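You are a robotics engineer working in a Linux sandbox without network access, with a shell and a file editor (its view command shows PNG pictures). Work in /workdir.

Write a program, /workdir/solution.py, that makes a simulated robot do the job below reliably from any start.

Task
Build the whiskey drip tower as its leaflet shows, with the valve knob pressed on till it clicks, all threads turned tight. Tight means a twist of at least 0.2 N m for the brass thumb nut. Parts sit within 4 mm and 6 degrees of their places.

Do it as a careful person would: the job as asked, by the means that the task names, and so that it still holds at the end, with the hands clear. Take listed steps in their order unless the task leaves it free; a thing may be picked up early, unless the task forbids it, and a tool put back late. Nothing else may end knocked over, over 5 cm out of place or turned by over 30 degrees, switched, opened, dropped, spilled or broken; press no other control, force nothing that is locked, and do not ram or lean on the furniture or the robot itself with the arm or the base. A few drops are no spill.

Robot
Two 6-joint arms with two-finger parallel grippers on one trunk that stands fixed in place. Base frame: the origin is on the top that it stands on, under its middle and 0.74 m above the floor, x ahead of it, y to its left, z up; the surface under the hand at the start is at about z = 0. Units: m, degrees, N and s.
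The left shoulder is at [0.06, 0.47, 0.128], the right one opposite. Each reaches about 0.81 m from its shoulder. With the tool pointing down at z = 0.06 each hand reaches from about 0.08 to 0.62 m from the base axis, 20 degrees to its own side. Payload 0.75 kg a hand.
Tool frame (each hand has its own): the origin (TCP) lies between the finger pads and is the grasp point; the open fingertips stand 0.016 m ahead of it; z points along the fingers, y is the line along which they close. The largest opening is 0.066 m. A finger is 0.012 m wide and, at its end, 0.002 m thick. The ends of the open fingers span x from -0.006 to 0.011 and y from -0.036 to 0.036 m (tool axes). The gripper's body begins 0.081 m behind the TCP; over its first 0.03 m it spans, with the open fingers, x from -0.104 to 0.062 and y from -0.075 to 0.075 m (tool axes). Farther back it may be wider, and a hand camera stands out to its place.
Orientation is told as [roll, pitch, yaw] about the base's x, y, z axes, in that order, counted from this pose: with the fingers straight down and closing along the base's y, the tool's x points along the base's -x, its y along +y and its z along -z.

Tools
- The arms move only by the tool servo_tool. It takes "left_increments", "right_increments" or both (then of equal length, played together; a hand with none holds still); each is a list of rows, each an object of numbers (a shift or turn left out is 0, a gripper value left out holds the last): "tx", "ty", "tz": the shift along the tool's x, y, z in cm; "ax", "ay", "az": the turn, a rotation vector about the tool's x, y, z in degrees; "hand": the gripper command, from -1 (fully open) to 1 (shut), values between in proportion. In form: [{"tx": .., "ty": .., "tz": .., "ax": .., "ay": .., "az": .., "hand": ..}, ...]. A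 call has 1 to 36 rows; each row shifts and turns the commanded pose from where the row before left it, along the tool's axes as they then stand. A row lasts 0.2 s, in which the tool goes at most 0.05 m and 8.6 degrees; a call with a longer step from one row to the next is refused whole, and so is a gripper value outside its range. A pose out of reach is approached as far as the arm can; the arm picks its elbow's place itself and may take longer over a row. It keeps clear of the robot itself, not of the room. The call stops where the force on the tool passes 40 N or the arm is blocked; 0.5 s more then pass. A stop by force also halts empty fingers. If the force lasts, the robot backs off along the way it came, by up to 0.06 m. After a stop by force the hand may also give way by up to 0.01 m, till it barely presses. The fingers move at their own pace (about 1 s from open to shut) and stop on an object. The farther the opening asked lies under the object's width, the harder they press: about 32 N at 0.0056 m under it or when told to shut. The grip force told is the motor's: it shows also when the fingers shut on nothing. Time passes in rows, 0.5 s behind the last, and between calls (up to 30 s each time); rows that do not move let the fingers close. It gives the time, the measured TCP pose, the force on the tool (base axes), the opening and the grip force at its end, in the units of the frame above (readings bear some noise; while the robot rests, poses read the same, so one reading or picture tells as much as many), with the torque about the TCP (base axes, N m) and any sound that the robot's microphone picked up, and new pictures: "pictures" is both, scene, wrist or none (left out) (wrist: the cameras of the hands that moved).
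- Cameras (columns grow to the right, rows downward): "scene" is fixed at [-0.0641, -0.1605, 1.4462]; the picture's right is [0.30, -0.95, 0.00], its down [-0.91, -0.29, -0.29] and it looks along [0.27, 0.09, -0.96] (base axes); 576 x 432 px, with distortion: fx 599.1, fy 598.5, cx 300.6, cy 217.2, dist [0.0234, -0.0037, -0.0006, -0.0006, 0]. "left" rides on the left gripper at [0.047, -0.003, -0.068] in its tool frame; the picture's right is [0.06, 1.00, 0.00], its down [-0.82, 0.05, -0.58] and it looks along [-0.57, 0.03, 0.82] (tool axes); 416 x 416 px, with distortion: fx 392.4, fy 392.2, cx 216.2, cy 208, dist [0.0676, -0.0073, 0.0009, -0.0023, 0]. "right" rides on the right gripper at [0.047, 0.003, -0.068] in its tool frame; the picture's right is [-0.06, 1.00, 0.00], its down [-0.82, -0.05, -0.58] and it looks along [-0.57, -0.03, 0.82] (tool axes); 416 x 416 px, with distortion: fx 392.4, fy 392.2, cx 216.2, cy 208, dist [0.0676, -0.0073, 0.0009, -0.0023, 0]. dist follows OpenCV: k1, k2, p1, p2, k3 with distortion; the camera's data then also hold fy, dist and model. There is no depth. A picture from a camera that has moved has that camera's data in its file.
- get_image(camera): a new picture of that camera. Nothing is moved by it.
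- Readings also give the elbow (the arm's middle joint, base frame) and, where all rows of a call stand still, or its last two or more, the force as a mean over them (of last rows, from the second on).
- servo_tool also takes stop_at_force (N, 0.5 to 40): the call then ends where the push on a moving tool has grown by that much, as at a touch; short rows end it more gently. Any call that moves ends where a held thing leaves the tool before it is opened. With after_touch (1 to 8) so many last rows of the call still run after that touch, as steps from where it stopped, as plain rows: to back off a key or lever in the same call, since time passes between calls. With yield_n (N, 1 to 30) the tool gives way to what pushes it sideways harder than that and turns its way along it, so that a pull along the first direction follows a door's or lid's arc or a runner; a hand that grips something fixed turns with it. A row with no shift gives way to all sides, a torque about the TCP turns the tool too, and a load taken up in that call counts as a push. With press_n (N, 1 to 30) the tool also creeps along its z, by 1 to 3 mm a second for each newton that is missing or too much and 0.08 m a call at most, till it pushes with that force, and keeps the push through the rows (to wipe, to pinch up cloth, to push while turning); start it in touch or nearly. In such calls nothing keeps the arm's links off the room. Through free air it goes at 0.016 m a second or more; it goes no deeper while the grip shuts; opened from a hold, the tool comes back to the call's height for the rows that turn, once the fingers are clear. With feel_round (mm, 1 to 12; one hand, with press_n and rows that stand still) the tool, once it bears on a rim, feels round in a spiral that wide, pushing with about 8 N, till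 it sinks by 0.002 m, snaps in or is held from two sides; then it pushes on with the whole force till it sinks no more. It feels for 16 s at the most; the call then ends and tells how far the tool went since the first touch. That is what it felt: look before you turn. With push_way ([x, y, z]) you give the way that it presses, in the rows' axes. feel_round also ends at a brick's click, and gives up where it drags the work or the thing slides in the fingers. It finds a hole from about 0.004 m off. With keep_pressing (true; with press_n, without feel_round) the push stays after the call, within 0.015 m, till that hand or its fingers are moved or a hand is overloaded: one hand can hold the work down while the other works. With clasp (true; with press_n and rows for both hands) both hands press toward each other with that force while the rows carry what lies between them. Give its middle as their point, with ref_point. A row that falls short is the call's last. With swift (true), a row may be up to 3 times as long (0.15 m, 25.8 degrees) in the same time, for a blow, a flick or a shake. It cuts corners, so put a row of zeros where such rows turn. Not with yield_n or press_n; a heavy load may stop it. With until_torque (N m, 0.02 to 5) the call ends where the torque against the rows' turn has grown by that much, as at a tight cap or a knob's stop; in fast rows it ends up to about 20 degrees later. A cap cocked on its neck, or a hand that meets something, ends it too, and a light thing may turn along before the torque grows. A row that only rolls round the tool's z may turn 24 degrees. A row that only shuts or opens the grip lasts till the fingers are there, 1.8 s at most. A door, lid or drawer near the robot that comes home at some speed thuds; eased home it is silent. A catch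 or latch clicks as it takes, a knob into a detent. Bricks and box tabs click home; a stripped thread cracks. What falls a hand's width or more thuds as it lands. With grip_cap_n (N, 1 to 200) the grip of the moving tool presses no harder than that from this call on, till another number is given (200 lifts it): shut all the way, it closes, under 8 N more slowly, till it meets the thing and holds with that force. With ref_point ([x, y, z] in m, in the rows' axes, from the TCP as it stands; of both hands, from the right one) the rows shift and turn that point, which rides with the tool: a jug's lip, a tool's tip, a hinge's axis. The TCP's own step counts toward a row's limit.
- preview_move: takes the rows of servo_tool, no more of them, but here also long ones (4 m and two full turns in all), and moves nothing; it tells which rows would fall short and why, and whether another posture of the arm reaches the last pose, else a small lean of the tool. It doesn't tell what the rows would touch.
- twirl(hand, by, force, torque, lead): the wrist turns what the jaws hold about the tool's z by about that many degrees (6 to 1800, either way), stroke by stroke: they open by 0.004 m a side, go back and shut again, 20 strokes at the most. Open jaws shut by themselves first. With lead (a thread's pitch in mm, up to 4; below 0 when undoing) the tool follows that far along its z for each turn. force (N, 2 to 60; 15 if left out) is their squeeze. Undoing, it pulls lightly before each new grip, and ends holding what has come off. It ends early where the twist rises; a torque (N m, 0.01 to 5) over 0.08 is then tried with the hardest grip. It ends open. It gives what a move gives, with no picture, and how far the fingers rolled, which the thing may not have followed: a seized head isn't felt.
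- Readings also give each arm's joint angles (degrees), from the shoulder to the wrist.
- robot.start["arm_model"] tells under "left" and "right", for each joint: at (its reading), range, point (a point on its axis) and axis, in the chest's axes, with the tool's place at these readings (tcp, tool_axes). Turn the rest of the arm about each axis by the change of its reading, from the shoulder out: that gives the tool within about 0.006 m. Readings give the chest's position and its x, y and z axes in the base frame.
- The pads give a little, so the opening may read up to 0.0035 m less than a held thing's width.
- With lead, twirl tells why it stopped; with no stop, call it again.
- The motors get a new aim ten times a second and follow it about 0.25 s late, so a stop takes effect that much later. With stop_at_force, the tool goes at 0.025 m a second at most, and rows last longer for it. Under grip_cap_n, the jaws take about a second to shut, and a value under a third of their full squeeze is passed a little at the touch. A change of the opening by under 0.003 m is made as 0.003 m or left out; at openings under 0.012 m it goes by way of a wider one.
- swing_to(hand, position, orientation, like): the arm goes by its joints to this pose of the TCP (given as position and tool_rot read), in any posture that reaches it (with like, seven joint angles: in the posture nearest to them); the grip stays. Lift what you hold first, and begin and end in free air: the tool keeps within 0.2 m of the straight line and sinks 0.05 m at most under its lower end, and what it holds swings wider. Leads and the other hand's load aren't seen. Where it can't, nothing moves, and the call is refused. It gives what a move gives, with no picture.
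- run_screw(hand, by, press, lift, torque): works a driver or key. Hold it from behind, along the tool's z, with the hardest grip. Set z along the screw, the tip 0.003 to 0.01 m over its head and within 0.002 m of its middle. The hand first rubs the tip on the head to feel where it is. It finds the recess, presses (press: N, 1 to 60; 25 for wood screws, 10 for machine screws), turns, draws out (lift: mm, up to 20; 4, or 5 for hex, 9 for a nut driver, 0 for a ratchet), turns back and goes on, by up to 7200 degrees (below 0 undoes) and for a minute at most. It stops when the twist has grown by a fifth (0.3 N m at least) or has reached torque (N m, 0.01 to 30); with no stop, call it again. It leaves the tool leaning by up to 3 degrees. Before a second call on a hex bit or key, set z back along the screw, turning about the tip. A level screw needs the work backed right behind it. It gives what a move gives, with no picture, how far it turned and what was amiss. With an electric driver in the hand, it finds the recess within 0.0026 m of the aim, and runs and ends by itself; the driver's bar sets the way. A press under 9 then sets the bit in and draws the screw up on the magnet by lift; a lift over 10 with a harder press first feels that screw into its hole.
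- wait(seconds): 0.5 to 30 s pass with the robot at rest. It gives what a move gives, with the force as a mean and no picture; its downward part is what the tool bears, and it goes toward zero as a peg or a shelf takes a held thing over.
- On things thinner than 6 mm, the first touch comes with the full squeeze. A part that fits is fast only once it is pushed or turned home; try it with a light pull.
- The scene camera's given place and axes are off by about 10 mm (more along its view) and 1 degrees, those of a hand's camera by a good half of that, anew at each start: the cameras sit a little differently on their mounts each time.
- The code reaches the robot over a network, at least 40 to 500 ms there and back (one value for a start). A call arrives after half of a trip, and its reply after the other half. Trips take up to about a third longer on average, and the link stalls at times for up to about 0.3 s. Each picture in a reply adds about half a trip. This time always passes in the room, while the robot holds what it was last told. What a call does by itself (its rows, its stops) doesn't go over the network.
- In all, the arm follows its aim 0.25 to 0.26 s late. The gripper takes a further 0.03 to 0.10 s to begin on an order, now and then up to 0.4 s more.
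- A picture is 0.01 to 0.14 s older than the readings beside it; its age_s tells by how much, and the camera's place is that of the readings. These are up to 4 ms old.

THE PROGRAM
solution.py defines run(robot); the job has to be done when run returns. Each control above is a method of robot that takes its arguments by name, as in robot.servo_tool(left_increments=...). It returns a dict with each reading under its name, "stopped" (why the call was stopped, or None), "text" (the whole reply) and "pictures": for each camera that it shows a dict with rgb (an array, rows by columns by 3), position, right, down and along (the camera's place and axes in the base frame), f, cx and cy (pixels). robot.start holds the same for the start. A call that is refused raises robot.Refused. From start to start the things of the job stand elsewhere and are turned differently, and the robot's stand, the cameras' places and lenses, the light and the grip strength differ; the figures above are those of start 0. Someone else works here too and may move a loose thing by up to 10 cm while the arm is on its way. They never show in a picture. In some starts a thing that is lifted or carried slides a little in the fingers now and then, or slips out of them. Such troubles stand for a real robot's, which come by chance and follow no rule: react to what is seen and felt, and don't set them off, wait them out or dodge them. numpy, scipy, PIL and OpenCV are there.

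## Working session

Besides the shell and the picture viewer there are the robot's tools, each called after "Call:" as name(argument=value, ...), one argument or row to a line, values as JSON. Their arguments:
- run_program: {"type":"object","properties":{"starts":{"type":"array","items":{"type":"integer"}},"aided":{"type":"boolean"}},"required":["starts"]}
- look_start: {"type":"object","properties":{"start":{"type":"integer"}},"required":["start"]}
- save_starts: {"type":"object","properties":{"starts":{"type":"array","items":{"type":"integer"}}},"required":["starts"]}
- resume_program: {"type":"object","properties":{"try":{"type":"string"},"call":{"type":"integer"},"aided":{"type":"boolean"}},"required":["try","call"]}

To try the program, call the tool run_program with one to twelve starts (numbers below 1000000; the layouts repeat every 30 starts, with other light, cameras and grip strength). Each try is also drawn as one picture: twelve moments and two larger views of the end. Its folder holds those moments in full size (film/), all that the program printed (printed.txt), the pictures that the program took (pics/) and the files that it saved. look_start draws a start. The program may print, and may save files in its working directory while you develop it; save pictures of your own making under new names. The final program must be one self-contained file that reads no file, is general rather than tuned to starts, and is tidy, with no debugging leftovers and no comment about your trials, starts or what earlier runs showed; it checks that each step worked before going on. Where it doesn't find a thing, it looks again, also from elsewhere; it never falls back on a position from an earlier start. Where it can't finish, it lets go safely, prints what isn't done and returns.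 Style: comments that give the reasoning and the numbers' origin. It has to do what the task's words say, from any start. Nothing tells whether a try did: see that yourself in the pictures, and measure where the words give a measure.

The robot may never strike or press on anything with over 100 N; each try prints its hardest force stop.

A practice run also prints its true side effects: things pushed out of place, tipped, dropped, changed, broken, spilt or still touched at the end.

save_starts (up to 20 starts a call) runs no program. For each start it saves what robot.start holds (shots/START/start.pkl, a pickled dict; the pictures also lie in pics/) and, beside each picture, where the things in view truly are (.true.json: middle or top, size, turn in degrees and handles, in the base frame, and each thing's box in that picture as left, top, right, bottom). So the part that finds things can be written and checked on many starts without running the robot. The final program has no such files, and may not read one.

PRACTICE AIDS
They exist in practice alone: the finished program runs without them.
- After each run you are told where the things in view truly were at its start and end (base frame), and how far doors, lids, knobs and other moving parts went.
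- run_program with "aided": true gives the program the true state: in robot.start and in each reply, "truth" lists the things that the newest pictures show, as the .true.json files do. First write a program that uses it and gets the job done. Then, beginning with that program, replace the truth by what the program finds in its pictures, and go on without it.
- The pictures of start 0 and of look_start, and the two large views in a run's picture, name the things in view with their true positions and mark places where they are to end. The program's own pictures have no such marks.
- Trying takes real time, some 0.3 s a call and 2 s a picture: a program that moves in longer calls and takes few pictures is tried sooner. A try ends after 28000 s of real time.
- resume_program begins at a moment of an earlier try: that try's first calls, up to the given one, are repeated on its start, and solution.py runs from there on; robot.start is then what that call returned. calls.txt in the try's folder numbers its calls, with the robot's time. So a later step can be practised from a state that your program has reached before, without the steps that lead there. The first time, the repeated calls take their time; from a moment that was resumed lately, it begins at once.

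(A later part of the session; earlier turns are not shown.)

```bash
cd /workdir; cat src/m_plan.py src/o_turn.py
```

```text
# ---------------------------------------------------------------- choosing a grasp

class Grasp:
    """A way to hold a part: the pads close on `width` at `point` (part's axes, mm), `ahead` of the TCP."""

    def __init__(self, point, heading, lean, width, ahead, cost, play):
        self.tool = frame(np.array(point) * MM, leaning(heading * DEG, lean * DEG)) @ frame((0, 0, -ahead * MM))
        self.width, self.lean, self.cost = width * MM, lean, cost
        self.opening = min(OPEN, self.width + play * MM)


def grasps(*grips, steepest=80, plays=(15,)):
    """Grasps at all leans for grips given as (point, heading, width, ahead, cost); the fingers open `plays` wider."""
    leans = [side * lean for lean in (8, 16, 24, 31, 38, 44, 50, 57, 64, 72, 80) for side in (1, -1) if lean <= steepest]
    return [Grasp(point, heading, lean, width, ahead, cost + ((abs(lean) - 45) / 35) ** 2 + (15 - play) / 6, play)
            for point, heading, width, ahead, cost in grips for lean in leans for play in plays]


def across(width, height, ahead, cost=0.0):
    return (0, 0, height), 0, width, ahead, cost


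# Squat parts go between the very fingertips, whose lowest corner is then about 8 mm under the given height.
# A deck is taken by the web between its big hole and an edge.
GRASPS = {
    FLASK: grasps(across(29.6, 63, 10), across(56, 24, 9, 1)),
    SHORT: grasps(across(16, 76, 6), across(16, 62, 6, 0.2), across(16, 46, 6, 0.6), across(16, 62, 12.5, 2)),
    LONG: grasps(across(16, 96, 6), across(16, 80, 6), across(16, 62, 6, 0.2), across(16, 46, 6, 0.6),
                 across(16, 72, 12.5, 2)),
    DECK: grasps(*[(point, heading + back, width, 13, 0) for back in (0, 180) for point, heading, width in (
        ((0, -39.3, 7), 0, 29.4), ((0, 46.8, 7), 0, 44.4), ((46.3, 0, 7), 90, 43.4), ((-46.3, 0, 7), 90, 43.4))],
        steepest=50),
    JAR: grasps(across(58, 61, 9), across(58, 48, 8, 0.2)),
    FILTER: grasps(across(12, 69, 9), across(12, 58, 8, 0.3), across(12, 58, 12, 1.5), across(12, 42, 11, 2)),
    BASKET: grasps(across(49.4, 49.5, 11)),
    SPREADER: grasps(across(24, 13.5, 12), plays=(15, 8)),
    NUT: grasps(across(25.6, 10.5, 11), across(25.6, 15, 12, 1.5), plays=(15, 8)),
    TANK: grasps(across(58, 72, 9), across(58, 58, 8, 0.2)),
    VALVE: grasps(across(12, 77, 10), across(12, 79, 13, 2)),
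    LID: grasps(across(58, 16.5, 12)),
    KNOB: grasps(across(22, 10.5, 11), across(22, 15, 12, 1.5), plays=(15, 8)),
}
SPINS = turn_pose(np.arange(0, 360, 7.5) * DEG)


def overturned(part):
    return part.shape.round and tilt_of(part.pose) > 125 * DEG


def grasps_for(part):
    """A part that has landed upside down is taken by its widest piece, only to be laid on its side."""
    if not overturned(part):
        return GRASPS[part.shape]
    _, radius, bottom, top = max(part.shape.bands, key=lambda band: (band[1], band[3] - band[2]))
    choices = grasps(across(2 * radius / MM, max((part.shape.height - (bottom + top) / 2) / MM, 10.5), 10.5))
    for grasp in choices:
        grasp.tool = frame(2 * part.shape.middle, turn(0, math.pi)) @ grasp.tool
    return choices


def tools_at(pose, shape, choices):
    """Tool poses (grasps x turns) for a part at a pose; a round part may be taken from any side."""
    if shape.round and tilt_of(pose) > 5 * DEG:
        # The turns count from the one that has the fingers closing level.
        pose = pose @ turn_pose(math.atan2(pose[2, 1], pose[2, 0]))
    return pose @ (SPINS if shape.round else SPINS[:1]) @ np.array([grasp.tool for grasp in choices])[:, None]


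def course_cost(room, arm, courses, openings, without, cost=None):
    """The worst crowding over several stacks of tool poses (grasps x turns), skipping what is ruled out already."""
    joints = [arm.joints_for(tools) for tools in courses]
    cost = np.zeros(joints[0].shape[:-1]) if cost is None else cost.copy()
    for before, after in zip(joints[:1] + joints, joints):
        cost[~arm.in_range(after) | (abs(after - before).max(-1) > 70 * DEG)] = np.inf
    for postures in joints:
        for opening in np.unique(openings):
            left = np.isfinite(cost) & (openings == opening)[:, None]
            if left.any():
                cost[left] = np.maximum(cost[left], room.crowding(arm, postures[left], opening, without))
    return cost


class Place:
    """Where a load is put: its pose, how far over that it comes near something, and how far it is left to fall."""

    def __init__(self, pose, entry=0.0, fall=0.0, final=False):
        self.pose, self.entry, self.fall, self.final = pose, entry, fall, final


class Plan:
    def __init__(self, cost=np.inf, part=None, arm=None, grasp=None, place=None):
        self.cost, self.part, self.arm, self.grasp, self.place = cost, part, arm, grasp, place


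def cheapest(plans):
    return min(plans, key=lambda plan: plan.cost, default=Plan())


LIFT = 0.04         # takes a part out of a stand or holder, and over the small parts around it
RUN_IN = 0.045      # the straight last piece of the way to a grasp


class Planner(Bench):
    def __init__(self, robot):
        super().__init__(robot)
        self.failed = []    # the plans that went wrong at the present step

    def lift_for(self, part, pose):
        """How far a part is taken straight up; one that is caught on the tower goes up until it is off it."""
        stem = [each.pose[2, 3] + each.shape.height for each in self.room.known()
                if each.fitted and distances(carry(pose, [(0, 0, 0), *part.shape.bores * (1, 1, 0)]), each.shape.solids(
                    each.pose)).min() < 0]
        return max([LIFT] + [top + 0.015 - pose[2, 3] for top in stem])

    def pick_costs(self, arm, part, pose, choices):
        tools = tools_at(pose, part.shape, choices)
        courses = [tools, tools @ frame((0, 0, -0.02)), tools @ frame((0, 0, -RUN_IN))]
        openings = np.array([grasp.opening for grasp in choices])
        cost = course_cost(self.room, arm, courses, openings, [part])
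        courses = [raised(tools, share * self.lift_for(part, pose)) for share in (0, 0.5, 1)]
        return tools, course_cost(self.room, arm, courses, openings, [part], cost)

    def place_costs(self, arm, part, place, choices):
        tools = tools_at(place.pose, part.shape, choices)
        widths = np.array([grasp.width for grasp in choices])
        cost = course_cost(self.room, arm, [raised(tools, place.fall)], np.minimum(widths + 8 * MM, OPEN), [part])
        top = place.entry + 0.026
        heights = np.linspace(place.fall, top, 2 + int((top - place.fall) / 0.015))
        return tools, course_cost(self.room, arm, [raised(tools, height) for height in heights], widths, [part], cost)

    def lays(self, part):
        """The poses, over a spot, in which a part may be put down for a while."""
        shape = part.shape
        if not shape.round:
            return turn_pose(yaw_of(self.foot.pose) + np.arange(4) * math.pi / 2)
        if shape is not VALVE and not overturned(part):
            return np.eye(4)[None]
        # A flat part cannot lie on its side, so it is let go leaning to the way that it is to fall.
        tipped = frame(rotation=turn(1, (72 if shape.radius > 1.4 * shape.height else 90) * DEG)) @ frame(-shape.middle)
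        return turn_pose(np.arange(6) * 60 * DEG) @ raised(tipped, -carry(tipped, shape.skin)[:, 2].min())

    def free_places(self, part, count=7):
        """Roomy spots, well apart, where a part can be put down for a while; a pointed one may go into a ring stand."""
        others = [each for each in self.room.parts if not each.astray and all(each is not arm.load for arm in self.arms)]
        places, lays = [], self.lays(part)
        if part.shape in (JAR, TANK) and not overturned(part):
            places = [Place(raised(stand.pose, 1.4 * MM), 0.022) for stand in others if stand.shape is STAND and all(
                length((each.middle - stand.middle)[:2]) > 0.057 for each in others if each.shape.round and each is not stand)]
        spots = np.array([(x, y, 0) for x in np.arange(0.1, 0.6, 0.02) for y in np.arange(-0.45, 0.46, 0.02)])
        trays = [block(tray.pose, (-0.15, -0.15, -1), (0.15, 0.15, 1)) for tray in others if tray.shape is TRAY]
        off_trays = distances(spots, trays)
        spots[off_trays < 0, 2] = TRAY_TOP
        solids = self.room.fixed[1:] + self.room.pegs + [solid for each in others if each.shape is not TRAY
                                                         for solid in each.shape.solids(each.pose)]
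        radius = max(part.shape.radius, length(carry(lays[0], part.shape.skin)[:, :2]).max())
        room = distances(spots + np.array([0.012, 0.06])[:, None, None] * UP, solids).min(0) - radius
        worth = np.minimum(room, 0.07) - 0.05 * length(spots - (0.28, 0, 0))
        worth[(room < 0.015) | ((off_trays > -0.6 * radius) & (off_trays < radius + 0.012))] = -1
        for _ in range(count if len(lays) == 1 else 4):
            spot = spots[worth.argmax()]
            places += [Place(frame(spot) @ lay) for lay in lays if worth.max() > -1]
            worth[length(spots - spot) < 0.1] = -1
        return places

    def picks(self, part, pose, choices):
        """For each arm, the cost of each grasp on a part at a pose."""
        return {arm: self.pick_costs(arm, part, pose, choices)[1].min(1) for arm in self.arms}

    def endings(self, part, place, choices):
        return {arm: self.place_costs(arm, part, place, choices)[1].min(1) for arm in self.arms}

    def plan_with(self, part, place, choices, picks, endings, extra=0.0):
        """The best arm and grasp; those like the ones that have failed at this step are shunned."""
        costs = {arm: picks[arm] + endings[arm] + extra + [grasp.cost + sum(
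            4 * math.exp(-((plan.grasp.lean - grasp.lean) / 15) ** 2) for plan in self.failed if plan.arm is arm)
            for grasp in choices] for arm in self.arms}
        return cheapest(Plan(cost.min(), part, arm, choices[cost.argmin()], place) for arm, cost in costs.items())

    def plan_aside(self, part):
        """The best way to move a part to a free spot."""
        choices = grasps_for(part)
        picks = self.picks(part, part.pose, choices)
        return cheapest(self.plan_with(part, spot, choices, picks, self.endings(part, spot, choices))
                        for spot in self.free_places(part))

    def choose(self, step):
        """The best first move toward a step: to the seat, or to a spot from which the part can be taken better."""
        loose = [part for part in self.room.parts if part.shape is step.shape and not part.fitted]
        choices, spots, best = GRASPS[step.shape], None, Plan()
        starts = {part: self.picks(part, part.pose, choices) for part in loose if not overturned(part)}
        # Letting a part slide down the last piece counts against a plan, as does putting it down in between.
        for fall, penalty in ((step.fall, 0), (0.012, 2), (0.03, 6), (0.06, 14)):
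            if not starts or best.cost < penalty + 2 or penalty and not step.fall < fall < min(step.gates) - 0.008:
                continue
            seat, first = Place(self.seat_of(step), step.clear, fall, final=True), next(iter(starts))
            ending = self.endings(first, seat, choices)
            best = cheapest([best] + [self.plan_with(part, seat, choices, picks, ending, penalty)
                                      for part, picks in starts.items()])
            if best.cost > min(cost.min() for cost in ending.values()) + penalty + 4:
                spots = spots or [(spot, self.picks(first, spot.pose, choices), self.endings(first, spot, choices))
                                  for spot in self.free_places(first)]
                for spot, again, setting in spots:
                    onward = self.plan_with(first, seat, choices, again, ending, penalty + 1).cost
                    best = cheapest([best] + [self.plan_with(part, spot, choices, picks, setting, onward)
                                              for part, picks in starts.items()])
        if not np.isfinite(best.cost):
            best = cheapest(self.plan_aside(part) for part in loose if overturned(part))
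        if not np.isfinite(best.cost):
            raise NoWay("no grasp suits the %s" % step.shape.name)
        return best

    def hemmed_in(self, part, steps):
        """A plan to move a part away, if it would be hard to take once the given steps are done."""
        choices = grasps_for(part)
        self.room.unseen = [solid for step in steps for solid in step.shape.solids(self.seat_of(step))]
        later = min((cost + [grasp.cost for grasp in choices]).min() for cost in self.picks(part, part.pose, choices).values())
        self.room.unseen = []
        plan = self.plan_aside(part) if later > 7 else Plan()
        return plan if plan.cost < later - 2 else None

    def seat_of(self, step):
        return self.foot.pose @ frame(step.spot)

    def best_tool(self, arm, place):
        """The tool's pose and its cost with the load, as it is held, at a place."""
        held = copy.copy(arm.grasp)
        held.tool = inverse(arm.hold)
        tools, cost = self.place_costs(arm, arm.load, place, [held])
        # Of the turns that a round load allows, one near the present posture is preferred.
        best = np.argmin(cost + 0.3 * np.nan_to_num(abs(arm.joints_for(tools) - arm.joints).max(-1)))
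        return tools[0, best], cost[0, best]


# ---------------------------------------------------------------- turning the nuts

# The hands cannot point straight down over the nuts, so they lean and swing about the rod instead of rolling.
TURNING = grasps(across(25.6, 14, 8), steepest=57, plays=(11,))
THREAD_START = 7 * MM       # how far over the deck a nut rests before its thread has taken
NEARLY_DOWN = 1.6 * MM      # a nut that is down reads 0.5 to 1 mm over the deck; a turn takes it 1.25 mm
# The task asks for 0.2 N m. Past its seat a nut's twist grows by 0.01 N m a degree, until the pads slip at about 0.3.
TIGHT = 0.22


def eased(start, end):
    """The angles of a stroke's rows, eased in and out so that the hand does not jerk the tower."""
    share = np.r_[0, np.cumsum([0.4, 0.8] + [1] * int(abs(end - start) / (7 * DEG) - 1.4) + [0.8, 0.4])]
    return start + (end - start) * share / share[-1]


class Turner(Fitter):
    def plan_strokes(self, nut):
        """The arm, the grasp, the first turn and the angle of the longest free stroke about a nut."""
        best = (-np.inf, None)
        turns = np.arange(len(SPINS))
        deck_top = self.fitted(DECK).pose[2, 3] + DECK.height
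        for arm in self.arms:
            tools = tools_at(frame((*nut.pose[:2, 3], deck_top)), NUT, TURNING)
            cost = course_cost(self.room, arm, [tools, raised(tools, THREAD_START + 0.006)],
                               np.array([grasp.opening for grasp in TURNING]), [nut])
            joints = arm.joints_for(tools)
            cost[~(abs(joints - np.roll(joints, 1, 1)).max(-1) < 22 * DEG)] = np.inf
            run_in = course_cost(self.room, arm, [tools @ frame((0, 0, -RUN_IN))], np.full(len(TURNING), OPEN), [nut])
            for count in range(4, 18):
                runs = (turns[:, None] - np.arange(count)) % len(turns)
                worth = math.log(count) - 0.35 * np.maximum(cost[:, runs].max(-1), run_in)
                grasp, first = np.unravel_index(worth.argmax(), worth.shape)
                if worth.max() > best[0]:
                    best = (worth.max(), (arm, TURNING[grasp], SPINS[first], (count - 1) * yaw_of(SPINS[1])))
        if best[1] is None:
            raise NoWay("no hand can turn the nut")
        return best[1]

    def see_nut(self, arm, nut):
        """Takes a nut's place, and with it the tower's, from a picture; gives how high it stands over the deck."""
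        deck, hiding = self.fitted(DECK), self.hiding(nut)
        guess = Guess(NUT, nut.pose, 1.5 * MM, DEG, hiding=hiding)
        under = Guess(DECK, deck.pose, 1.5 * MM, (0.2 * DEG, 0.2 * DEG, DEG), hiding=NUT.solids(nut.pose),
                      focus=(nut.middle, 0.06))
        fit([guess, under], [arm.look()])
        gap = carry(inverse(under.pose), guess.pose[:3, 3])[2] - DECK.height
        say('   nut', (guess.pose[:3, 3] - nut.pose[:3, 3]) / MM, 'z %.1f gap %.1f' % (guess.pose[2, 3] / MM, gap / MM), '%.2f %.2f' % (guess.score, under.score)) #D
        shot('nut', fit.views, [guess, under]) #D
        if not seen_well(guess, 0.55):
            raise Trouble("the nut does not show on its rod")
        moved = frame((guess.pose - nut.pose)[:3, 3] * (1, 1, 0))
        for part in self.room.parts:
            if part.fitted:
                part.pose = moved @ part.pose
        nut.pose = frame(guess.pose[:3, 3])
        return gap

    def tighten(self, nut):
        """Runs a nut down its rod, stroke by stroke, until three readings have shown it tight."""
        nut.pose = frame(nut.pose[:3, 3])
        self.clear_away()
        arm, grasp, first, span = self.plan_strokes(nut)
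        say('   strokes', arm.name, grasp.lean, 'span %.0f' % (span / DEG)) #D
        knots = np.r_[0, np.linspace(8 * DEG, span, 5)]

        def tools(angles):
            return nut.pose @ first @ turn_pose(-angles) @ grasp.tool

        def forward(angles, **options):
            rows = np.array([np.interp(angles[1:], knots, column) for column in trims.T]).T
            arm.go_through(tools(angles), rows, **options)

        def back(angle):
            angles = eased(angle, 0)
            arm.go_through(tools(angles), np.linspace(arm.trim, trims[0], len(angles))[1:])
            say('      back', arm.miss(arm.goal) / MM) #D
            trims[0] = arm.better_trim()

        arm.grip(grasp.opening)
        self.room.travel(arm, arm.joints_for(tools(0) @ frame((0, 0, -RUN_IN))))
        self.shaken = True
        self.see_nut(arm, nut)
        arm.arrive(tools(0) @ frame((0, 0, -0.028)), tools(0)[:3, 2])
        arm.go_on(tools(0))
        # Three strokes with open fingers show how the arm strays along the way, and the twist of its own friction.
        trims, friction = np.tile(arm.better_trim(), (len(knots), 1)), np.zeros(len(knots))
        for _ in range(3):
            for k in range(1, len(knots)):
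                forward(eased(knots[k - 1], knots[k]))
                say('      free', arm.miss(arm.goal) / MM, 'twist %.2f' % arm.twist_about(nut.middle)) #D
                trims[k:] += arm.better_trim() - arm.trim
                friction[k] += abs(arm.twist_about(nut.middle)) / 3
            back(span)
        tight = turned = felt = 0
        resisting = False
        while turned < 9 * 2 * math.pi and felt < 2 * 2 * math.pi:
            gap = self.see_nut(arm, nut)
            if length(arm.miss(tools(0))) > 3 * MM:
                arm.arrive(tools(0), tools(0)[:3, 2], 1.2 * MM)
            arm.grip(0)
            if not -4.5 * MM < arm.width - grasp.width < 2 * MM:
                raise Trouble("the fingers did not close on the nut")
            if gap > NEARLY_DOWN and not tight and not resisting:
                try:
                    forward(eased(0, span), until_torque=TIGHT)
                    angle = span
                    say('      swing', arm.miss(arm.goal) / MM, 'w %.1f twist %.2f' % (arm.width / MM, arm.twist_about(nut.middle)), arm.force) #D
                except Stopped:
                    angle, resisting = abs(yaw_of(arm.tool @ inverse(tools(0)))), True
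            else:
                # Pads that slip walk off the nut and drag the tower, so the last turn is felt out in small steps.
                angle, twist, resisting, began = 0, 0, False, arm.miss(arm.goal)
                while angle < span - 6 * DEG and tight < 3 and length((arm.miss(arm.goal) - began)[:2]) < 2.5 * MM:
                    angles = angle + np.linspace(0, 3 if twist > 0.07 else 6, 3) * DEG
                    angle = angles[-1]
                    forward(angles)
                    twist = arm.twist_about(nut.middle) - np.interp(angle, knots[1:], friction[1:])
                    tight += twist > TIGHT
                    say('      feel %.0f %.2f w %.1f' % (angle / DEG, twist, arm.width / MM), arm.miss(arm.goal) / MM) #D
                felt += angle
            turned += angle
            arm.grip(grasp.opening)
            if tight == 3:
                gap = self.see_nut(arm, nut)
                self.withdraw(arm)
                if gap > NEARLY_DOWN:
                    break
                return
            back(angle)
        raise Trouble("the nut does not come down tight")
```

```bash
cd /workdir; cat src/n_act.py
```

```text
# ---------------------------------------------------------------- taking and fitting parts

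HOVER = 12 * MM     # how far over the first possible touch a part is lined up
# Where a load is offered, one try after the other: x and y in mm, and a turn in degrees for a deck.
# The tightest fits take it within about 0.8 mm, and pictures tell their place about as well.
OFFERS = [(0, 0, 0), (0, 0, 0), (1.2, 0, 0.4), (-1.2, 0, -0.4), (-0.6, 1, 0.4), (0.6, -1, -0.4), (-0.6, -1, 0.4), (0.6, 1, -0.4)]
RUB = 1.6 * MM
COLLAR = 8.5 * MM   # how far over their seats the collars of jar and tank meet the rim of a deck's hole or a stand


class Step:
    """Where a part goes: on or into `onto`, at `spot` and `height` (mm, the foot's axes).

    `gates` are the heights at which its underside has to get past an edge, and above `clear` it is in the open.
    It is let go `fall` over its seat.
    """

    def __init__(self, shape, onto, spot, height, gates, clear=None, fall=0):
        self.shape, self.onto, self.spot = shape, onto, np.array([*spot, height]) * MM
        self.gates = [(gate - height) * MM for gate in gates]
        self.clear, self.fall = ((clear or gates[0]) - height) * MM, fall * MM


def seen_well(guess, share=0.66):
    """A part that is there shows about three quarters of its edges, and one of glass under half; asks a share of that."""
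    return guess.score > share * (0.45 if guess.shape.glassy else 0.76)


class Fitter(Planner):
    def __init__(self, robot):
        super().__init__(robot)
        self.placed = {}    # for each step, the part that was put there

    def fitted(self, shape):
        """The highest part of a shape in the tower."""
        return max((part for part in self.room.parts if part.shape is shape and part.fitted),
                   key=lambda part: part.pose[2, 3])

    def hiding(self, *shown):
        """What may stand between a camera and the given parts."""
        solids = [solid for part in self.room.known() if part not in shown and not part.shape.glassy
                  for solid in part.shape.solids(part.pose)]
        return solids + [solid for arm in self.arms if arm.load for solid in arm_solids(arm, arm.joints)[:6]]

    def refit(self, part, views):
        """Takes a part's pose from pictures. It has to show in the newest one, or else it has gone astray."""
        hiding = self.hiding(part)
        guess, *others = [fit([Guess(part.shape, pose, 2 * MM, 6 * DEG, hiding=hiding)], views)[0]
                          for pose in [part.pose] + ways_of_lying(part.shape, part.pose)]
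        guess = max([guess] + [other for other in others if other.score > guess.score + 0.04], key=lambda each: each.score)
        newest = fit([Guess(part.shape, guess.pose, 0.7 * MM, DEG, hiding=hiding)], views[-1:], (1.2, 0.8))[0]
        say('   refit', (guess.pose[:3, 3] - part.pose[:3, 3]) / MM, 'z %.1f' % (guess.pose[2, 3] / MM), 'tilt %.1f' % (tilt_of(guess.pose) / DEG), 'score %.2f %.2f' % (guess.score, newest.score)) #D
        shot('refit', views, [guess]) #D
        part.astray = not seen_well(newest, 0.6 if others else 0.48)
        if not part.astray:
            part.pose = settled(part.shape, guess.pose)

    def pick(self, plan):
        """Takes a part and lifts it. Tells whether it did; it does not if the part no longer lies as was planned for."""
        arm, part, grasp, planned = plan.arm, plan.part, plan.grasp, plan.part.pose

        def best_tool():
            tools, cost = self.pick_costs(arm, part, part.pose, [grasp])
            if not np.isfinite(cost.min()):
                raise NoWay("the grasp chosen does not suit the %s as it lies" % part.shape.name)
            return tools[0, cost.argmin()]

        def as_planned():
            return not part.astray and part.pose[:3, 2] @ planned[:3, 2] > math.cos(25 * DEG)

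        # The first look is from some 45 degrees off the one that the hand will have just before it takes the part.
        sight = (best_tool() @ arm.mount)[:3, 2]
        arm.grip(OPEN)
        first = self.look_at(arm, part.middle, (0.18, 0.24) if part.shape.round else (0.26, 0.32), (40, 55, 75),
                             without=[part], prefer=lambda _, sights: 3 * (sights @ sight - 0.7) ** 2)
        views = [first] if first else []
        if views:
            self.refit(part, views)
        if not as_planned():
            return False
        aimed = best_tool()
        arm.grip(grasp.opening)
        self.room.travel(arm, arm.joints_for(aimed @ frame((0, 0, -RUN_IN))))
        self.refit(part, views + [arm.look()])
        if not as_planned():
            return False
        tool = self.tool_on(part.shape, part.pose, grasp.tool, aimed)
        relative = inverse(part.pose) @ tool
        arm.arrive(tool @ frame((0, 0, -0.028)), tool[:3, 2])
        # From here until it is in the hand, a trouble may well have pushed the part.
        part.astray = True
        arm.go_on(tool, stop_at_force=25)
        if length(arm.tool[:3, 3] - tool[:3, 3]) > 3.5 * MM:
            arm.arrive(tool, tool[:3, 2], 1.2 * MM)
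        arm.grip(0)
        say('   gripped %.1f' % (arm.width / MM), arm.link.reading[arm.name + '_grip_force'], (arm.tool[:3, 3] - tool[:3, 3]) / MM) #D
        # The pads bring the part to their middle, and square to them.
        middle = carry(inverse(relative), (0, 0, 0.01))
        slide = (carry(inverse(arm.tool) @ part.pose, middle) - carry(inverse(relative), middle)) * (1, 0, 1)
        arm.load, arm.grasp, arm.hold = part, grasp, frame(slide) @ inverse(relative)
        part.astray = False
        if not arm.holding:
            raise Trouble("the fingers did not close on the %s as they should" % part.shape.name)
        if part.shape is DECK and 0.015 < part.pose[2, 3] < 0.025:
            self.room.pegs.append(block(part.pose, DECK.plate[0] - 0.02 * UP, DECK.plate[1] - 0.012 * UP))
        arm.glide(raised(arm.tool, self.lift_for(part, part.pose)))
        return True

    def find_load(self, arm, own, others=()):
        """Finds how the load sits, and tells whether it shows well; it may have slid along the pads and swung
        about their axis. The hand's own picture tells little of a swing, so that is left to the other hand's."""
        grip = own.tool @ frame((0, 0, 0.01))

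        def tried(swing, shift, twist, blur):
            pose = grip @ frame(rotation=turn(1, swing)) @ inverse(grip) @ own.tool @ arm.hold
            return fit([Guess(arm.load.shape, pose, (shift, 0.8 * MM, shift), (DEG, twist, DEG), own.tool[:3, :3],
                              self.hiding(arm.load) if others else (), (grip[:3, 3], 1))],
                       [own, *others], blur, [0] + [2 * MM] * len(others))[0]

        # The load is taken to have moved far only if that fits clearly better.
        best = tried(0, 1 * MM, 2 * DEG if others else 0.4 * DEG, (0, 3, 1.5, 0.8))
        kept = best.score
        for swings in ([0], np.arange(-75, 76, 10) * DEG) if others else ([0],):
            for swing in swings:
                guess = tried(swing, 3 * MM, 5 * DEG if others else 0.4 * DEG, (0, 6, 3, 1.5, 0.8))
                if guess.score > max(best.score, kept + 0.06) and seen_well(guess, 0.5):
                    best = guess
            if seen_well(best, 0.8):
                break
        change = inverse(own.tool) @ best.pose @ inverse(arm.hold) #D
        say('   in hand', carry(change, (0, 0, 0.01)) / MM - (0, 0, 10), rotation_vector(change[:3, :3]) / DEG, 'score %.2f %.2f' % (kept, best.score), len(others)) #D
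        shot('hand', fit.views, [best], grip[:3, 3]) #D
        if seen_well(best, 0.4):
            arm.hold = inverse(own.tool) @ best.pose
        return seen_well(best, 0.6)

    def in_hand(self, arm, closely=False):
        """Checks the load in the hand's own picture and, if asked to or if that leaves a doubt, from the side."""
        if not arm.holding:
            raise Trouble("the %s has left the hand" % arm.load.shape.name)
        if closely or not self.find_load(arm, arm.look()):
            other = self.other(arm)
            others = self.watch(other, carry(arm.tool @ arm.hold, arm.load.shape.middle), [arm.load], (0.2, 0.25))
            self.park(other)
            self.find_load(arm, arm.look(), others)

    @staticmethod
    def tool_on(shape, pose, relative, near):
        """The tool's pose with a part at `pose`; about a round part it is turned so that it stands about as in `near`."""
        if shape.round:
            wanted, got = (inverse(pose) @ near)[:3, 1], relative[:3, 1]
            pose = pose @ turn_pose(math.atan2(wanted[1], wanted[0]) - math.atan2(got[1], got[0]))
        return pose @ relative

    def tool_over(self, arm, seat, near):
        return self.tool_on(arm.load.shape, seat, inverse(arm.hold), near)

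    def bring(self, arm, place, closely=False):
        """Carries the load to above a place; gives the tool's pose with it there."""
        for last in (False, True):
            near, cost = self.best_tool(arm, place)
            if not np.isfinite(cost):
                raise NoWay("the %s cannot be put there as it is held" % arm.load.shape.name)
            above = raised(near, place.entry + 0.026)
            if length((above - arm.tool)[:3, 3]) > 0.02 or abs(arm.joints_for(above) - arm.joints).max() > 12 * DEG:
                self.room.travel(arm, arm.joints_for(above))
            if not last:
                self.in_hand(arm, closely)
        return near

    def measure(self, arm, step):
        """Finds the load and what it goes onto in the same pictures.

        Gives the seat as this arm finds it, or None if the load is not in the hand as was thought.
        """
        onto, load, other = self.fitted(step.onto), arm.load, self.other(arm)
        for last in (False, True):
            seat = self.seat_of(step)
            point = seat[:3, 3] + step.clear * UP
            others = self.watch(other, point + 0.008 * UP, [load], (0.16, 0.2, 0.25) if load.shape.round else (0.22, 0.28))
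            own = arm.look()
            held = Guess(load.shape, own.tool @ arm.hold, 1.5 * MM, 2 * DEG, hiding=self.hiding(load))
            cover = [] if load.shape.glassy else load.shape.solids(held.pose)
            target = Guess(onto.shape, onto.pose, (1.5 * MM, 1.5 * MM, 0.8 * MM), (0.2 * DEG, 0.2 * DEG, 0.5 * DEG),
                           hiding=self.hiding(onto) + cover, focus=(point, 0.045 if load.shape.round else 0.1))
            fit([held, target], [own] + others, slack=[0] + [2 * MM] * len(others))
            found = target.pose @ inverse(onto.pose) @ seat
            shift = carry(found, step.clear * UP) - point
            say('   measure: load-entry', (held.pose[:3, 3] - point - shift) / MM, 'tilt', held.pose[:2, 2] / DEG, 'seat moved', shift / MM, 'scores %.2f %.2f' % (held.score, target.score), [round(yaw_of(v.pose[:, [2, 0, 1]]) / DEG) for v in [own] + others], '' if load.shape.round else 'yaw %.2f' % (wrap(yaw_of(held.pose) - yaw_of(found)) / DEG)) #D
            shot('measure', fit.views, [held, target], point) #D
            if seen_well(held, 0.6):
                arm.hold = inverse(own.tool) @ held.pose
            else:
                self.find_load(arm, own, others)
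            if last or seen_well(target) and length(shift[:2]) < 2.8 * MM:
                break
            self.find_tower(other)
        self.park(other)
        if not seen_well(target, 0.4) and onto is not self.foot:
            onto.fitted, onto.astray = False, True
            raise Trouble("the %s does not show in its place" % onto.shape.name)
        if not seen_well(held, 0.6):
            return None
        # What it goes onto may lean a little, but the load is offered upright.
        return frame(seat[:3, 3] + shift, turn(2, yaw_of(found))) if seen_well(target, 0.4) else seat

    def height_over(self, arm, seat):
        return (arm.tool @ arm.hold)[2, 3] - seat[2, 3]

    def line_up(self, arm, step, place):
        """Brings the load over its place; gives the seat as this arm finds it, or None if the load has slid."""
        near = self.bring(arm, place)
        arm.arrive(raised(self.tool_over(arm, place.pose, near), step.clear + HOVER), -UP, 1.5 * MM)
        seat = self.measure(arm, step)
        if seat is not None and step.clear > step.gates[0]:
            arm.glide(raised(self.tool_over(arm, seat, near), step.clear + HOVER))
        return seat

    def pass_gate(self, arm, seat, gate, guided):
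        """Takes the load down past a height at which it may land on an edge; tells whether it got past.

        It is aimed only 7 mm lower, which the soft arm makes a push of 5 to 10 N. After a miss it is offered again,
        at other spots, and rubbed round a small circle.
        """
        near = arm.tool
        for tries, (x, y, yaw) in enumerate(OFFERS if guided else OFFERS[:4]):
            line = self.tool_over(arm, frame((x * MM, y * MM, 0)) @ seat @ turn_pose(yaw * DEG), near)
            if guided:
                arm.edge_down(raised(line, gate + 2.5 * MM))
            else:
                arm.arrive(raised(line, gate + 4 * MM), -UP)
            under = raised(line, max(gate - 7 * MM, 0))
            arm.go_on(under, 2.5 * MM)
            if tries and self.height_over(arm, seat) > gate - 3 * MM:
                circle = turn(2, np.arange(15) * 30 * DEG)[..., 0] * RUB
                arm.go_through(np.array([under, *frame(circle) @ under, under]))
                say('      rub', arm.miss(under) / MM, 'F', arm.force) #D
            if self.height_over(arm, seat) < gate - 3 * MM:
                return True
            self.shaken = True
            say('    gate %.1f missed, height %.1f' % (gate / MM, self.height_over(arm, seat) / MM)) #D
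        return False

    def lift_off(self, arm, step):
        """Takes a load straight up until it is in the open."""
        arm.glide(raised(arm.tool, max(step.clear + 0.02 - self.height_over(arm, self.seat_of(step)), 0.01)))

    def lower(self, arm, seat, fall):
        """Takes a guided load down to `fall` over its seat, in pieces, so that a jam is noticed before it is forced;
        tells whether it got there."""
        def left():
            return self.height_over(arm, seat) - fall

        jams = 0
        while (before := left()) > 6 * MM:
            arm.go_on(raised(arm.goal, -min(before - 2 * MM, 0.014)))
            if left() > max(before - 3 * MM, 6 * MM):
                # A load that has slid down in the fingers is there sooner than was thought.
                self.in_hand(arm)
                jams += 1
                if left() > 6 * MM and (jams > 2 or not self.pass_gate(arm, seat, left() + fall, True)):
                    return False
        for force in () if fall else (4, 8):
            arm.press(-UP, force)
            if left() < 2.5 * MM:
                break
            self.in_hand(arm)
        say('   lowered to %.1f' % (left() / MM)) #D
        return left() < (6 * MM if fall else 3.5 * MM)

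    def withdraw(self, arm):
        """Takes an empty hand away from what is between or next to its fingers, in straight pieces, into the open."""
        for _ in range(4):
            tool = arm.tool
            back = -unit(tool[:3, 2] * (1, 1, 0))
            goals = [frame(0.04 * unit(way)) @ tool for way in (-tool[:3, 2], UP, UP - tool[:3, 2], back, back + 0.3 * UP)]
            gaps = [self.room.gaps(arm, arm.joints_for(between(tool, goal, 5 * MM, DEG)[1:])) for goal in goals]
            best = np.argmax([gap.min() + 0.1 * gap.mean() for gap in gaps])
            if gaps[best][-1] < self.room.gaps(arm, arm.joints) or gaps[best].min() < -0.5:
                return
            arm.glide(goals[best], 0.012)
            if gaps[best][-1] > 0.018:
                return

    def clear_away(self):
        for arm in self.arms:
            if self.room.gaps(arm, arm.joints) < 0.015:
                self.withdraw(arm)
            self.park(arm)

    def release(self, arm):
        """Opens the fingers so that they are as far from the load as from anything else."""
        part, plays = arm.load, np.array([8, 13, 18, 26]) * MM
        part.pose = arm.tool @ arm.hold
        openings = np.minimum(arm.grasp.width + plays, OPEN)
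        room = [min(self.room.gaps(arm, arm.joints, opening=opening, without=[part]), (opening - arm.grasp.width) / 2)
                + 0.05 * opening for opening in openings]
        arm.grip(openings[np.argmax(room)] if part.shape.round else openings[1])
        arm.load = None
        return part

    def put_down(self, arm, place):
        # A slender part topples unless it is truly upright, which only a view from the side tells.
        shape = arm.load.shape
        goal = self.tool_over(arm, place.pose, self.bring(arm, place, shape.height > 3 * shape.radius or shape in (JAR, TANK)))
        arm.arrive(raised(goal, place.entry + 6 * MM), -UP, 1.2 * MM)
        if place.entry:
            self.pass_gate(arm, place.pose, COLLAR, False)
        else:
            arm.go_on(raised(goal, 1 * MM))
        arm.press(-UP, 2)
        part = self.release(arm)
        part.astray = True
        self.withdraw(arm)
        self.refit(part, [arm.look()])

    def inspect(self, step, part, arm, seat=None):
        """Whether pictures show a part on its seat, to 3 mm and 4 degrees; if so it counts as fitted.

        If the arm has just measured the seat, one picture from where it stands may do.
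        """
        views = [arm.look()] if seat is not None else []
        for closely in (False, True) if views else (True,):
            if closely:
                seat = self.seat_of(step)
                views += self.watch(arm, carry(seat, part.shape.height * UP), [part], (0.16, 0.22, 0.28), (20, 35, 55))
            guess = fit([Guess(part.shape, seat, 2 * MM, 2 * DEG, hiding=self.hiding(part))], views)[0]
            off = carry(guess.pose, part.shape.middle) - carry(seat, part.shape.middle)
            say('   inspect', off / MM, 'tilt %.1f score %.2f' % (tilt_of(guess.pose) / DEG, guess.score)) #D
            shot('inspect', views, [guess]) #D
            # At the right height and upright, a part can only be on its seat, so sideways it is allowed the error
            # of the tower's own place as well.
            if seen_well(guess) and length(off * ((0.5, 0.5, 1) if closely else 1)) < 3 * MM and tilt_of(guess.pose) < 4 * DEG:
                part.pose, part.fitted, part.astray = self.seat_of(step), True, False
                self.placed[step] = part
                return True
        return False
```

```bash
cd /workdir; cat src/p_job.py dev.py job.py mk.sh
```

```text
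# ---------------------------------------------------------------- the job

# The leaflet's order. Heights follow from the parts' forms, counted from the table. A rod has two edges: its tip,
# and the end of its thread. The basket is let go with the fingertips well over the jar's rim, and the spreader
# once it is on the stem, where it would wedge if it were pushed.
ROD = (250, 229.5)
STEPS = ([Step(FLASK, FOOT, (0, 0), 18, [24])] + [Step(SHORT, FOOT, rod, 18, ROD) for rod in ROD_PLACES]
         + [Step(DECK, FOOT, (0, 0), 106, ROD), Step(JAR, DECK, (0, 0), 92, [92 + COLLAR / MM], clear=114),
            Step(FILTER, JAR, (0, 0), 118, [162]), Step(BASKET, FILTER, (0, 0), 122, [196, 162], fall=7),
            Step(SPREADER, FILTER, (0, 0), 178, [196], fall=10)]
         + [Step(LONG, FOOT, rod, 114, ROD) for rod in ROD_PLACES] + [Step(DECK, FOOT, (0, 0), 222, ROD)]
         + [Step(NUT, FOOT, rod, 237, [250]) for rod in ROD_PLACES]
         + [Step(TANK, DECK, (0, 0), 208, [208 + COLLAR / MM], clear=230), Step(VALVE, TANK, (0, 0), 223, [232], clear=290),
            Step(LID, TANK, (0, 0), 283, [314, 304, 290]), Step(KNOB, VALVE, (0, 0), 304, [314])])
TRIES = 8       # at one step, before the job is given up


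class Builder(Turner):
    def __init__(self, robot):
        super().__init__(robot)
        self.secured = set()    # the steps whose nut is tight, or whose knob has clicked
        self.plan = None        # the one that is being carried out
        self.weighed = set()    # (step, part) for which it has been worked out whether the part is in the way

    def is_done(self, step):
        return (step in self.placed and self.placed[step].fitted
                and (step in self.secured or step.shape not in (NUT, KNOB)))

    def next_step(self):
        return next((step for step in STEPS if not self.is_done(step)), None)

    def over_tower(self, pose):
        return length((pose[:3, 3] - self.foot.pose[:3, 3])[:2]) < 0.085

    def set_aside(self, arm):
        """Puts the load down on the handiest free spot that there is a way to."""
        for place in sorted(self.free_places(arm.load), key=lambda place: self.best_tool(arm, place)[1])[:3]:
            with contextlib.suppress(NoWay):
                return self.put_down(arm, place) if arm.load else None
        raise NoWay("the load cannot be put down")

    def calm(self, step, keep=False):
        """After a trouble: takes both hands away, and puts down what is still held, unless it is kept for another go."""
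        self.link.call("wait", seconds=1)
        self.shaken = True
        for arm in sorted(self.arms, key=lambda arm: arm.load is not None):
            arm.stay()
            if arm.holding and not (arm.load.shape is KNOB and self.link.clicked):
                if self.over_tower(arm.tool @ arm.hold) and self.height_over(arm, self.seat_of(step)) < step.clear + 0.01:
                    self.lift_off(arm, step)
                if keep:
                    continue
                self.set_aside(arm)
            elif arm.load:
                part, pose = arm.load, arm.tool @ arm.hold
                part.pose = self.seat_of(step) if self.over_tower(pose) else frame(pose[:3, 3] * (1, 1, 0))
                part.astray, arm.load = True, None
                arm.grip(min(OPEN, arm.grasp.width + 0.008))
            elif arm.width < OPEN - 2 * MM and self.link.reading[arm.name + "_grip_force"] > 5:
                arm.grip(min(OPEN, arm.width + 0.01))
            if arm.tool[2, 3] < 0.15 or self.room.gaps(arm, arm.joints) < 0.015:
                self.withdraw(arm)
            self.park(arm)

    def recover(self, part, step):
        """Finds a part that has gone astray: on its seat, caught on the way there, or lying about."""
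        found, keep_out = [], []
        if part.shape is step.shape and self.over_tower(part.pose):
            arm, seat = self.nearer_arm(part.middle), self.seat_of(step)
            keep_out = [drum(seat, part.shape.radius + 0.01, 0, step.clear + part.shape.height)]
            self.room.unseen = keep_out
            try:
                self.find_tower(arm)
                if self.inspect(step, part, arm):
                    return
                seat = self.seat_of(step)
                views = self.watch(arm, carry(seat, (step.clear + part.shape.height) / 2 * UP), [part], (0.3, 0.36))
                self.park(arm)
            finally:
                self.room.unseen = []
            heights = np.arange(0, step.clear + 0.004, 0.004)
            found = find_parts([part.shape], views, seat[:3, 3] + heights[:, None] * UP,
                               [each for each in self.room.known() if each.shape is part.shape])
        found = found or self.search(part.shape, part.middle, keep_out)
        self.room.parts.remove(part)
        self.take_in(found)

    def make_room(self, step):
        """Before a deck goes on: a plan to move away a part that it would hem in, if there is one."""
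        for part in self.room.parts if step.shape is DECK else ():
            if (part.shape in GRASPS and part.shape is not DECK and not part.fitted and (step, part) not in self.weighed
                    and length((part.middle - self.foot.middle)[:2]) < 0.22):
                self.weighed.add((step, part))
                due = max(i for i, each in enumerate(STEPS) if each.shape is part.shape)
                if plan := self.hemmed_in(part, STEPS[:due]):
                    return plan
        return None

    def advance(self, step):
        """Makes one move toward having a step's part on its seat."""
        for part in [part for part in self.room.parts if part.astray]:
            self.recover(part, step)
        if step in self.placed and self.placed[step].fitted:
            return
        if self.shaken:
            arm = min(self.arms, key=lambda arm: (arm.load is not None, length(arm.tool[:3, 3] - self.foot.middle)))
            self.find_tower(arm)
            self.park(arm)
        if not any(arm.load for arm in self.arms):
            if all(part.fitted for part in self.room.parts if part.shape is step.shape):
                self.take_in(self.search(step.shape))
            self.clear_away()
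            self.plan = plan = self.make_room(step) or self.choose(step)
            say('  plan', plan.part.shape.name.split()[-1], plan.arm.name, 'lean', plan.grasp.lean, 'w', plan.grasp.width / MM, 'cost %.1f' % plan.cost, 'fall', plan.place.fall, 'from', plan.part.pose[:3, 3] / MM, '' if plan.place.final else ('RELAY', plan.place.pose[:3, 3] / MM)) #D
            self.link.clicked = False
            if not self.pick(plan):
                say('  MOVED') #D
                return
        if self.plan.place.final:
            self.install(self.plan.arm, step, self.plan.place.fall)
        else:
            self.put_down(self.plan.arm, self.plan.place)

    def attempt(self, step):
        for _ in range(7):
            self.advance(step)
            if step in self.placed and self.placed[step].fitted:
                break
        else:
            raise Trouble("the %s cannot be taken as it has to be" % step.shape.name)
        self.plan = None
        if step.shape is NUT:
            self.tighten(self.placed[step])
        if step.shape is KNOB and not self.link.clicked:
            self.placed.pop(step).fitted = False
            raise Trouble("the knob sits on its stem but has not clicked")
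        self.secured.add(step)

    def press_home(self, arm, seat):
        """Pushes the started knob down harder and harder, until it clicks; a push fit takes up to 25 N."""
        for force in range(4, 34, 4):
            if self.link.clicked:
                break
            arm.bear_down(force, carry(arm.tool @ arm.hold, KNOB.middle))
            say('      bear', force, ((arm.tool @ arm.hold)[:3, 3] - seat[:3, 3]) / MM, 'tilt %.1f' % (tilt_of(arm.tool @ arm.hold) / DEG), 'F', arm.force, self.link.reading[arm.name + '_moment']) #D
        arm.bear_down(0, seat[:3, 3])
        say('      eased', ((arm.tool @ arm.hold)[:3, 3] - seat[:3, 3]) / MM, 'F', arm.force) #D

    def install(self, arm, step, fall):
        """Puts the load on its seat. One that has jammed is never let go, since it would perch or fall far."""
        for _ in range(3):
            seat = self.line_up(arm, step, Place(self.seat_of(step), step.clear, fall))
            if seat is None:
                continue
            if all(self.pass_gate(arm, seat, gate, guided=gate < step.gates[0]) for gate in step.gates):
                if step.shape is KNOB:
                    self.press_home(arm, seat)
                    break
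                if self.lower(arm, seat, fall):
                    break
            self.lift_off(arm, step)
        else:
            raise Trouble("the %s does not go on" % step.shape.name)
        part = self.release(arm)
        part.pose = seat
        self.withdraw(arm)
        part.astray = True
        if not self.inspect(step, part, arm, seat):
            raise Trouble("the %s is not on its seat" % part.shape.name)

    def build(self):
        """Works at the first step that is not done, until all are or one has failed too often."""
        failures, troubled = dict.fromkeys(STEPS, 0), None
        while step := self.next_step():
            say('STEP', STEPS.index(step), step.shape.name, 't=%.0f' % self.link.reading['t']) #D
            if STEPS.index(step) >= LAST: return #D
            try:
                if troubled:
                    # Every other time the load stays in the hand, since putting it down has risks of its own.
                    self.calm(troubled, keep=troubled is step and failures[step] % 2 == 1)
                    troubled = None
                self.attempt(step)
                self.failed = []
                keep(self, 'done%d' % STEPS.index(step)) #D
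            except Trouble as trouble:
                say('  TROUBLE', trouble) #D
                keep(self, 'trouble') #D
                troubled = troubled or step
                if self.plan and self.plan not in self.failed:
                    self.failed.append(self.plan)
                failures[step] += 1
                if failures[step] == TRIES:
                    raise

    def stand_back(self):
        """Leaves both hands empty and clear, as far as that can still be done."""
        for _ in range(3):
            try:
                return self.calm(self.next_step() or STEPS[-1])
            except Trouble as trouble:
                print("While letting go:", trouble)


def run(robot):
    builder = Builder(robot)
    try:
        builder.survey()
        builder.build()
    except Trouble as trouble:
        print("Giving up:", trouble)
    builder.stand_back()
    left = [step.shape.name for step in STEPS if not builder.is_done(step)]
    print("Not done: " + ", ".join(left) if left else "The drip tower is built.")
import pickle,sys,time,os,glob
_f=open('log.txt','w')
def say(*a): print(*a,file=_f,flush=True)
np.set_printoptions(precision=2,suppress=True,linewidth=220)
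def extra(r): return ' | '.join(l for l in r['text'].split('\n') if not l.startswith(('t:','left','right','chest','stops so')))[:400]
CAP=6600
def note(r):
    if time.time()-T0>CAP: raise RuntimeError('time cap')
    if r.get('stopped') or extra(r): say('      !! t=%.0f'%r['t'],r.get('stopped') or '',extra(r))
T0=time.time();VIEWS=[];_n=[0]
def vplain(v): return dict({k:x for k,x in v.__dict__.items() if k in('focal','centre','size','rgb','joints','opening','tool','pose')},name=v.arm.name,told=v.arm.told_mount,cal=(v.arm.offset,v.arm.base,v.arm.mount))
def vdump(v,tag=''): VIEWS.append((v,tag))
def vsave(f='later.pkl'):
    if VIEWS: pickle.dump([dict(vplain(v),tag=t) for v,t in VIEWS],open(f,'wb'))
def shot(tag,views,guesses,point=None):
    _n[0]+=1;ims=[];os.makedirs('dbg',exist_ok=True)
    for v in views:
        im=cv2.resize(v.rgb[...,::-1],None,fx=2,fy=2,interpolation=cv2.INTER_CUBIC)
        for g,col in zip(guesses,((0,255,0),(255,0,255),(255,255,0))):
            p,_,d=g.shape.edges(carry(inverse(g.pose),v.eye));p=carry(g.pose,p[d])
            if g.focus: p=p[length(p-g.focus[0])<g.focus[1]]
            uv=v.project(p)
            for x,y in uv[v.clear_at(uv)]: cv2.circle(im,(int(2*x+1),int(2*y+1)),1,col,-1)
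        c=np.clip(2*v.project(carry(guesses[0].pose,guesses[0].shape.middle) if point is None else point),250,582)
        ims.append(cv2.getRectSubPix(im,(500,500),tuple(map(float,c))))
    if ims: cv2.imwrite('dbg/%03d_%s.jpg'%(_n[0],tag),np.hstack(ims))
    say('      [%d]'%_n[0])
    pickle.dump(([vplain(v) for v in views],[(g.shape.name,g.pose) for g in guesses]),open('dbg/%03d.pkl'%_n[0],'wb'))
SHAPES={s.name:s for s in globals().values() if isinstance(s,Shape)}
class _P(pickle.Pickler):
    def persistent_id(self,o): return o.name if isinstance(o,Shape) else STEPS.index(o) if isinstance(o,Step) else 'LINK' if isinstance(o,Link) else None
def keep(b,tag,**extra):
    t=b.link.reading['t'];_P(open('ck_%s_%.1f.pkl'%(tag,t),'wb')).dump((b,extra));tag=='hover' or say('== keep',tag,t,'cpu %.0f real %.0f'%(time.process_time(),time.time()-T0))
def restore(robot,file=None):
    link=Link(robot);s=os.getcwd().split('_start')[-1]
    class U(pickle.Unpickler):
        def persistent_load(self,k): return link if k=='LINK' else STEPS[k] if isinstance(k,int) else SHAPES[k]
        def find_class(self,m,n): return globals()[n] if n in globals() and m.startswith('<') else super().find_class(m,n)
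    dt=lambda x:round(abs(float(x.split('_')[-1][:-4])-robot.start['t']),1)
    f=[x for x in glob.glob('../*_start%s/ck_*.pkl'%s) if dt(x)<4];f=sorted(x for x in f if dt(x)==min(map(dt,f)));say('t',robot.start['t'])
    f=[file] if file else [x for x in f if 'trouble' not in x] or f
    if f:
        say('restore',f[-1]);b,x=U(open(f[-1],'rb')).load()
        if not hasattr(b.room,'pegs'): b.room.pegs=[b.room.fixed.pop()]
        if not hasattr(b,'placed'):
            del b.step
            b.marks=[];b.secured=set();b.placed={};V=[]
            for st in STEPS:
                for p in b.room.parts:
                    if p.fitted and p.shape is st.shape and length(p.pose[:3,3]-b.seat_of(st)[:3,3])<.01: b.placed[st]=p
            for d in pickle.load(open(os.path.dirname(f[-1])+'/views.pkl','rb')):
                v=View.__new__(View);v.__dict__.update(d);v.arm=b.arms[d['name']=='right'];V.append(v)
            b.learn_slab(V)
        for k,v in dict(failed=[],shaken=False,plan=None,weighed=set()).items(): b.__dict__.setdefault(k,v)
        return b,x
TRACK=[]
def track(a):
    r=a.link.reading;TRACK.append((r['t'],a.name,a.aim.copy(),a.joints,a.force,np.array(r[a.name+'_moment']),a.load.shape.name if a.load else None))
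LAST=20
def run(robot):
    import types
    m=sys.modules.setdefault(__name__,types.ModuleType(__name__));m.__dict__.update({k:v for k,v in globals().items() if isinstance(v,type)})
    try: run1(robot)
    except Exception:
        import traceback;say(traceback.format_exc())
    vsave();pickle.dump(TRACK,open('track.pkl','wb'));say('END t=%.0f real %.0f'%(TRACK[-1][0] if TRACK else 0,time.time()-T0))
def run1(robot):
    if robot.start['t']: b,x=restore(robot)
    else:
        b=Builder(robot);b.survey();vsave('views.pkl');VIEWS.clear();keep(b,'done')
    try: b.build()
    except Trouble as e: say('GIVE UP',e)
    b.stand_back()
    say('LEFT',[STEPS.index(s) for s in STEPS if not b.is_done(s)])
#!/bin/bash
cd /workdir; cat src/[a-y]_*.py dev.py "$@" > solution.py; python3 -m py_compile solution.py
```

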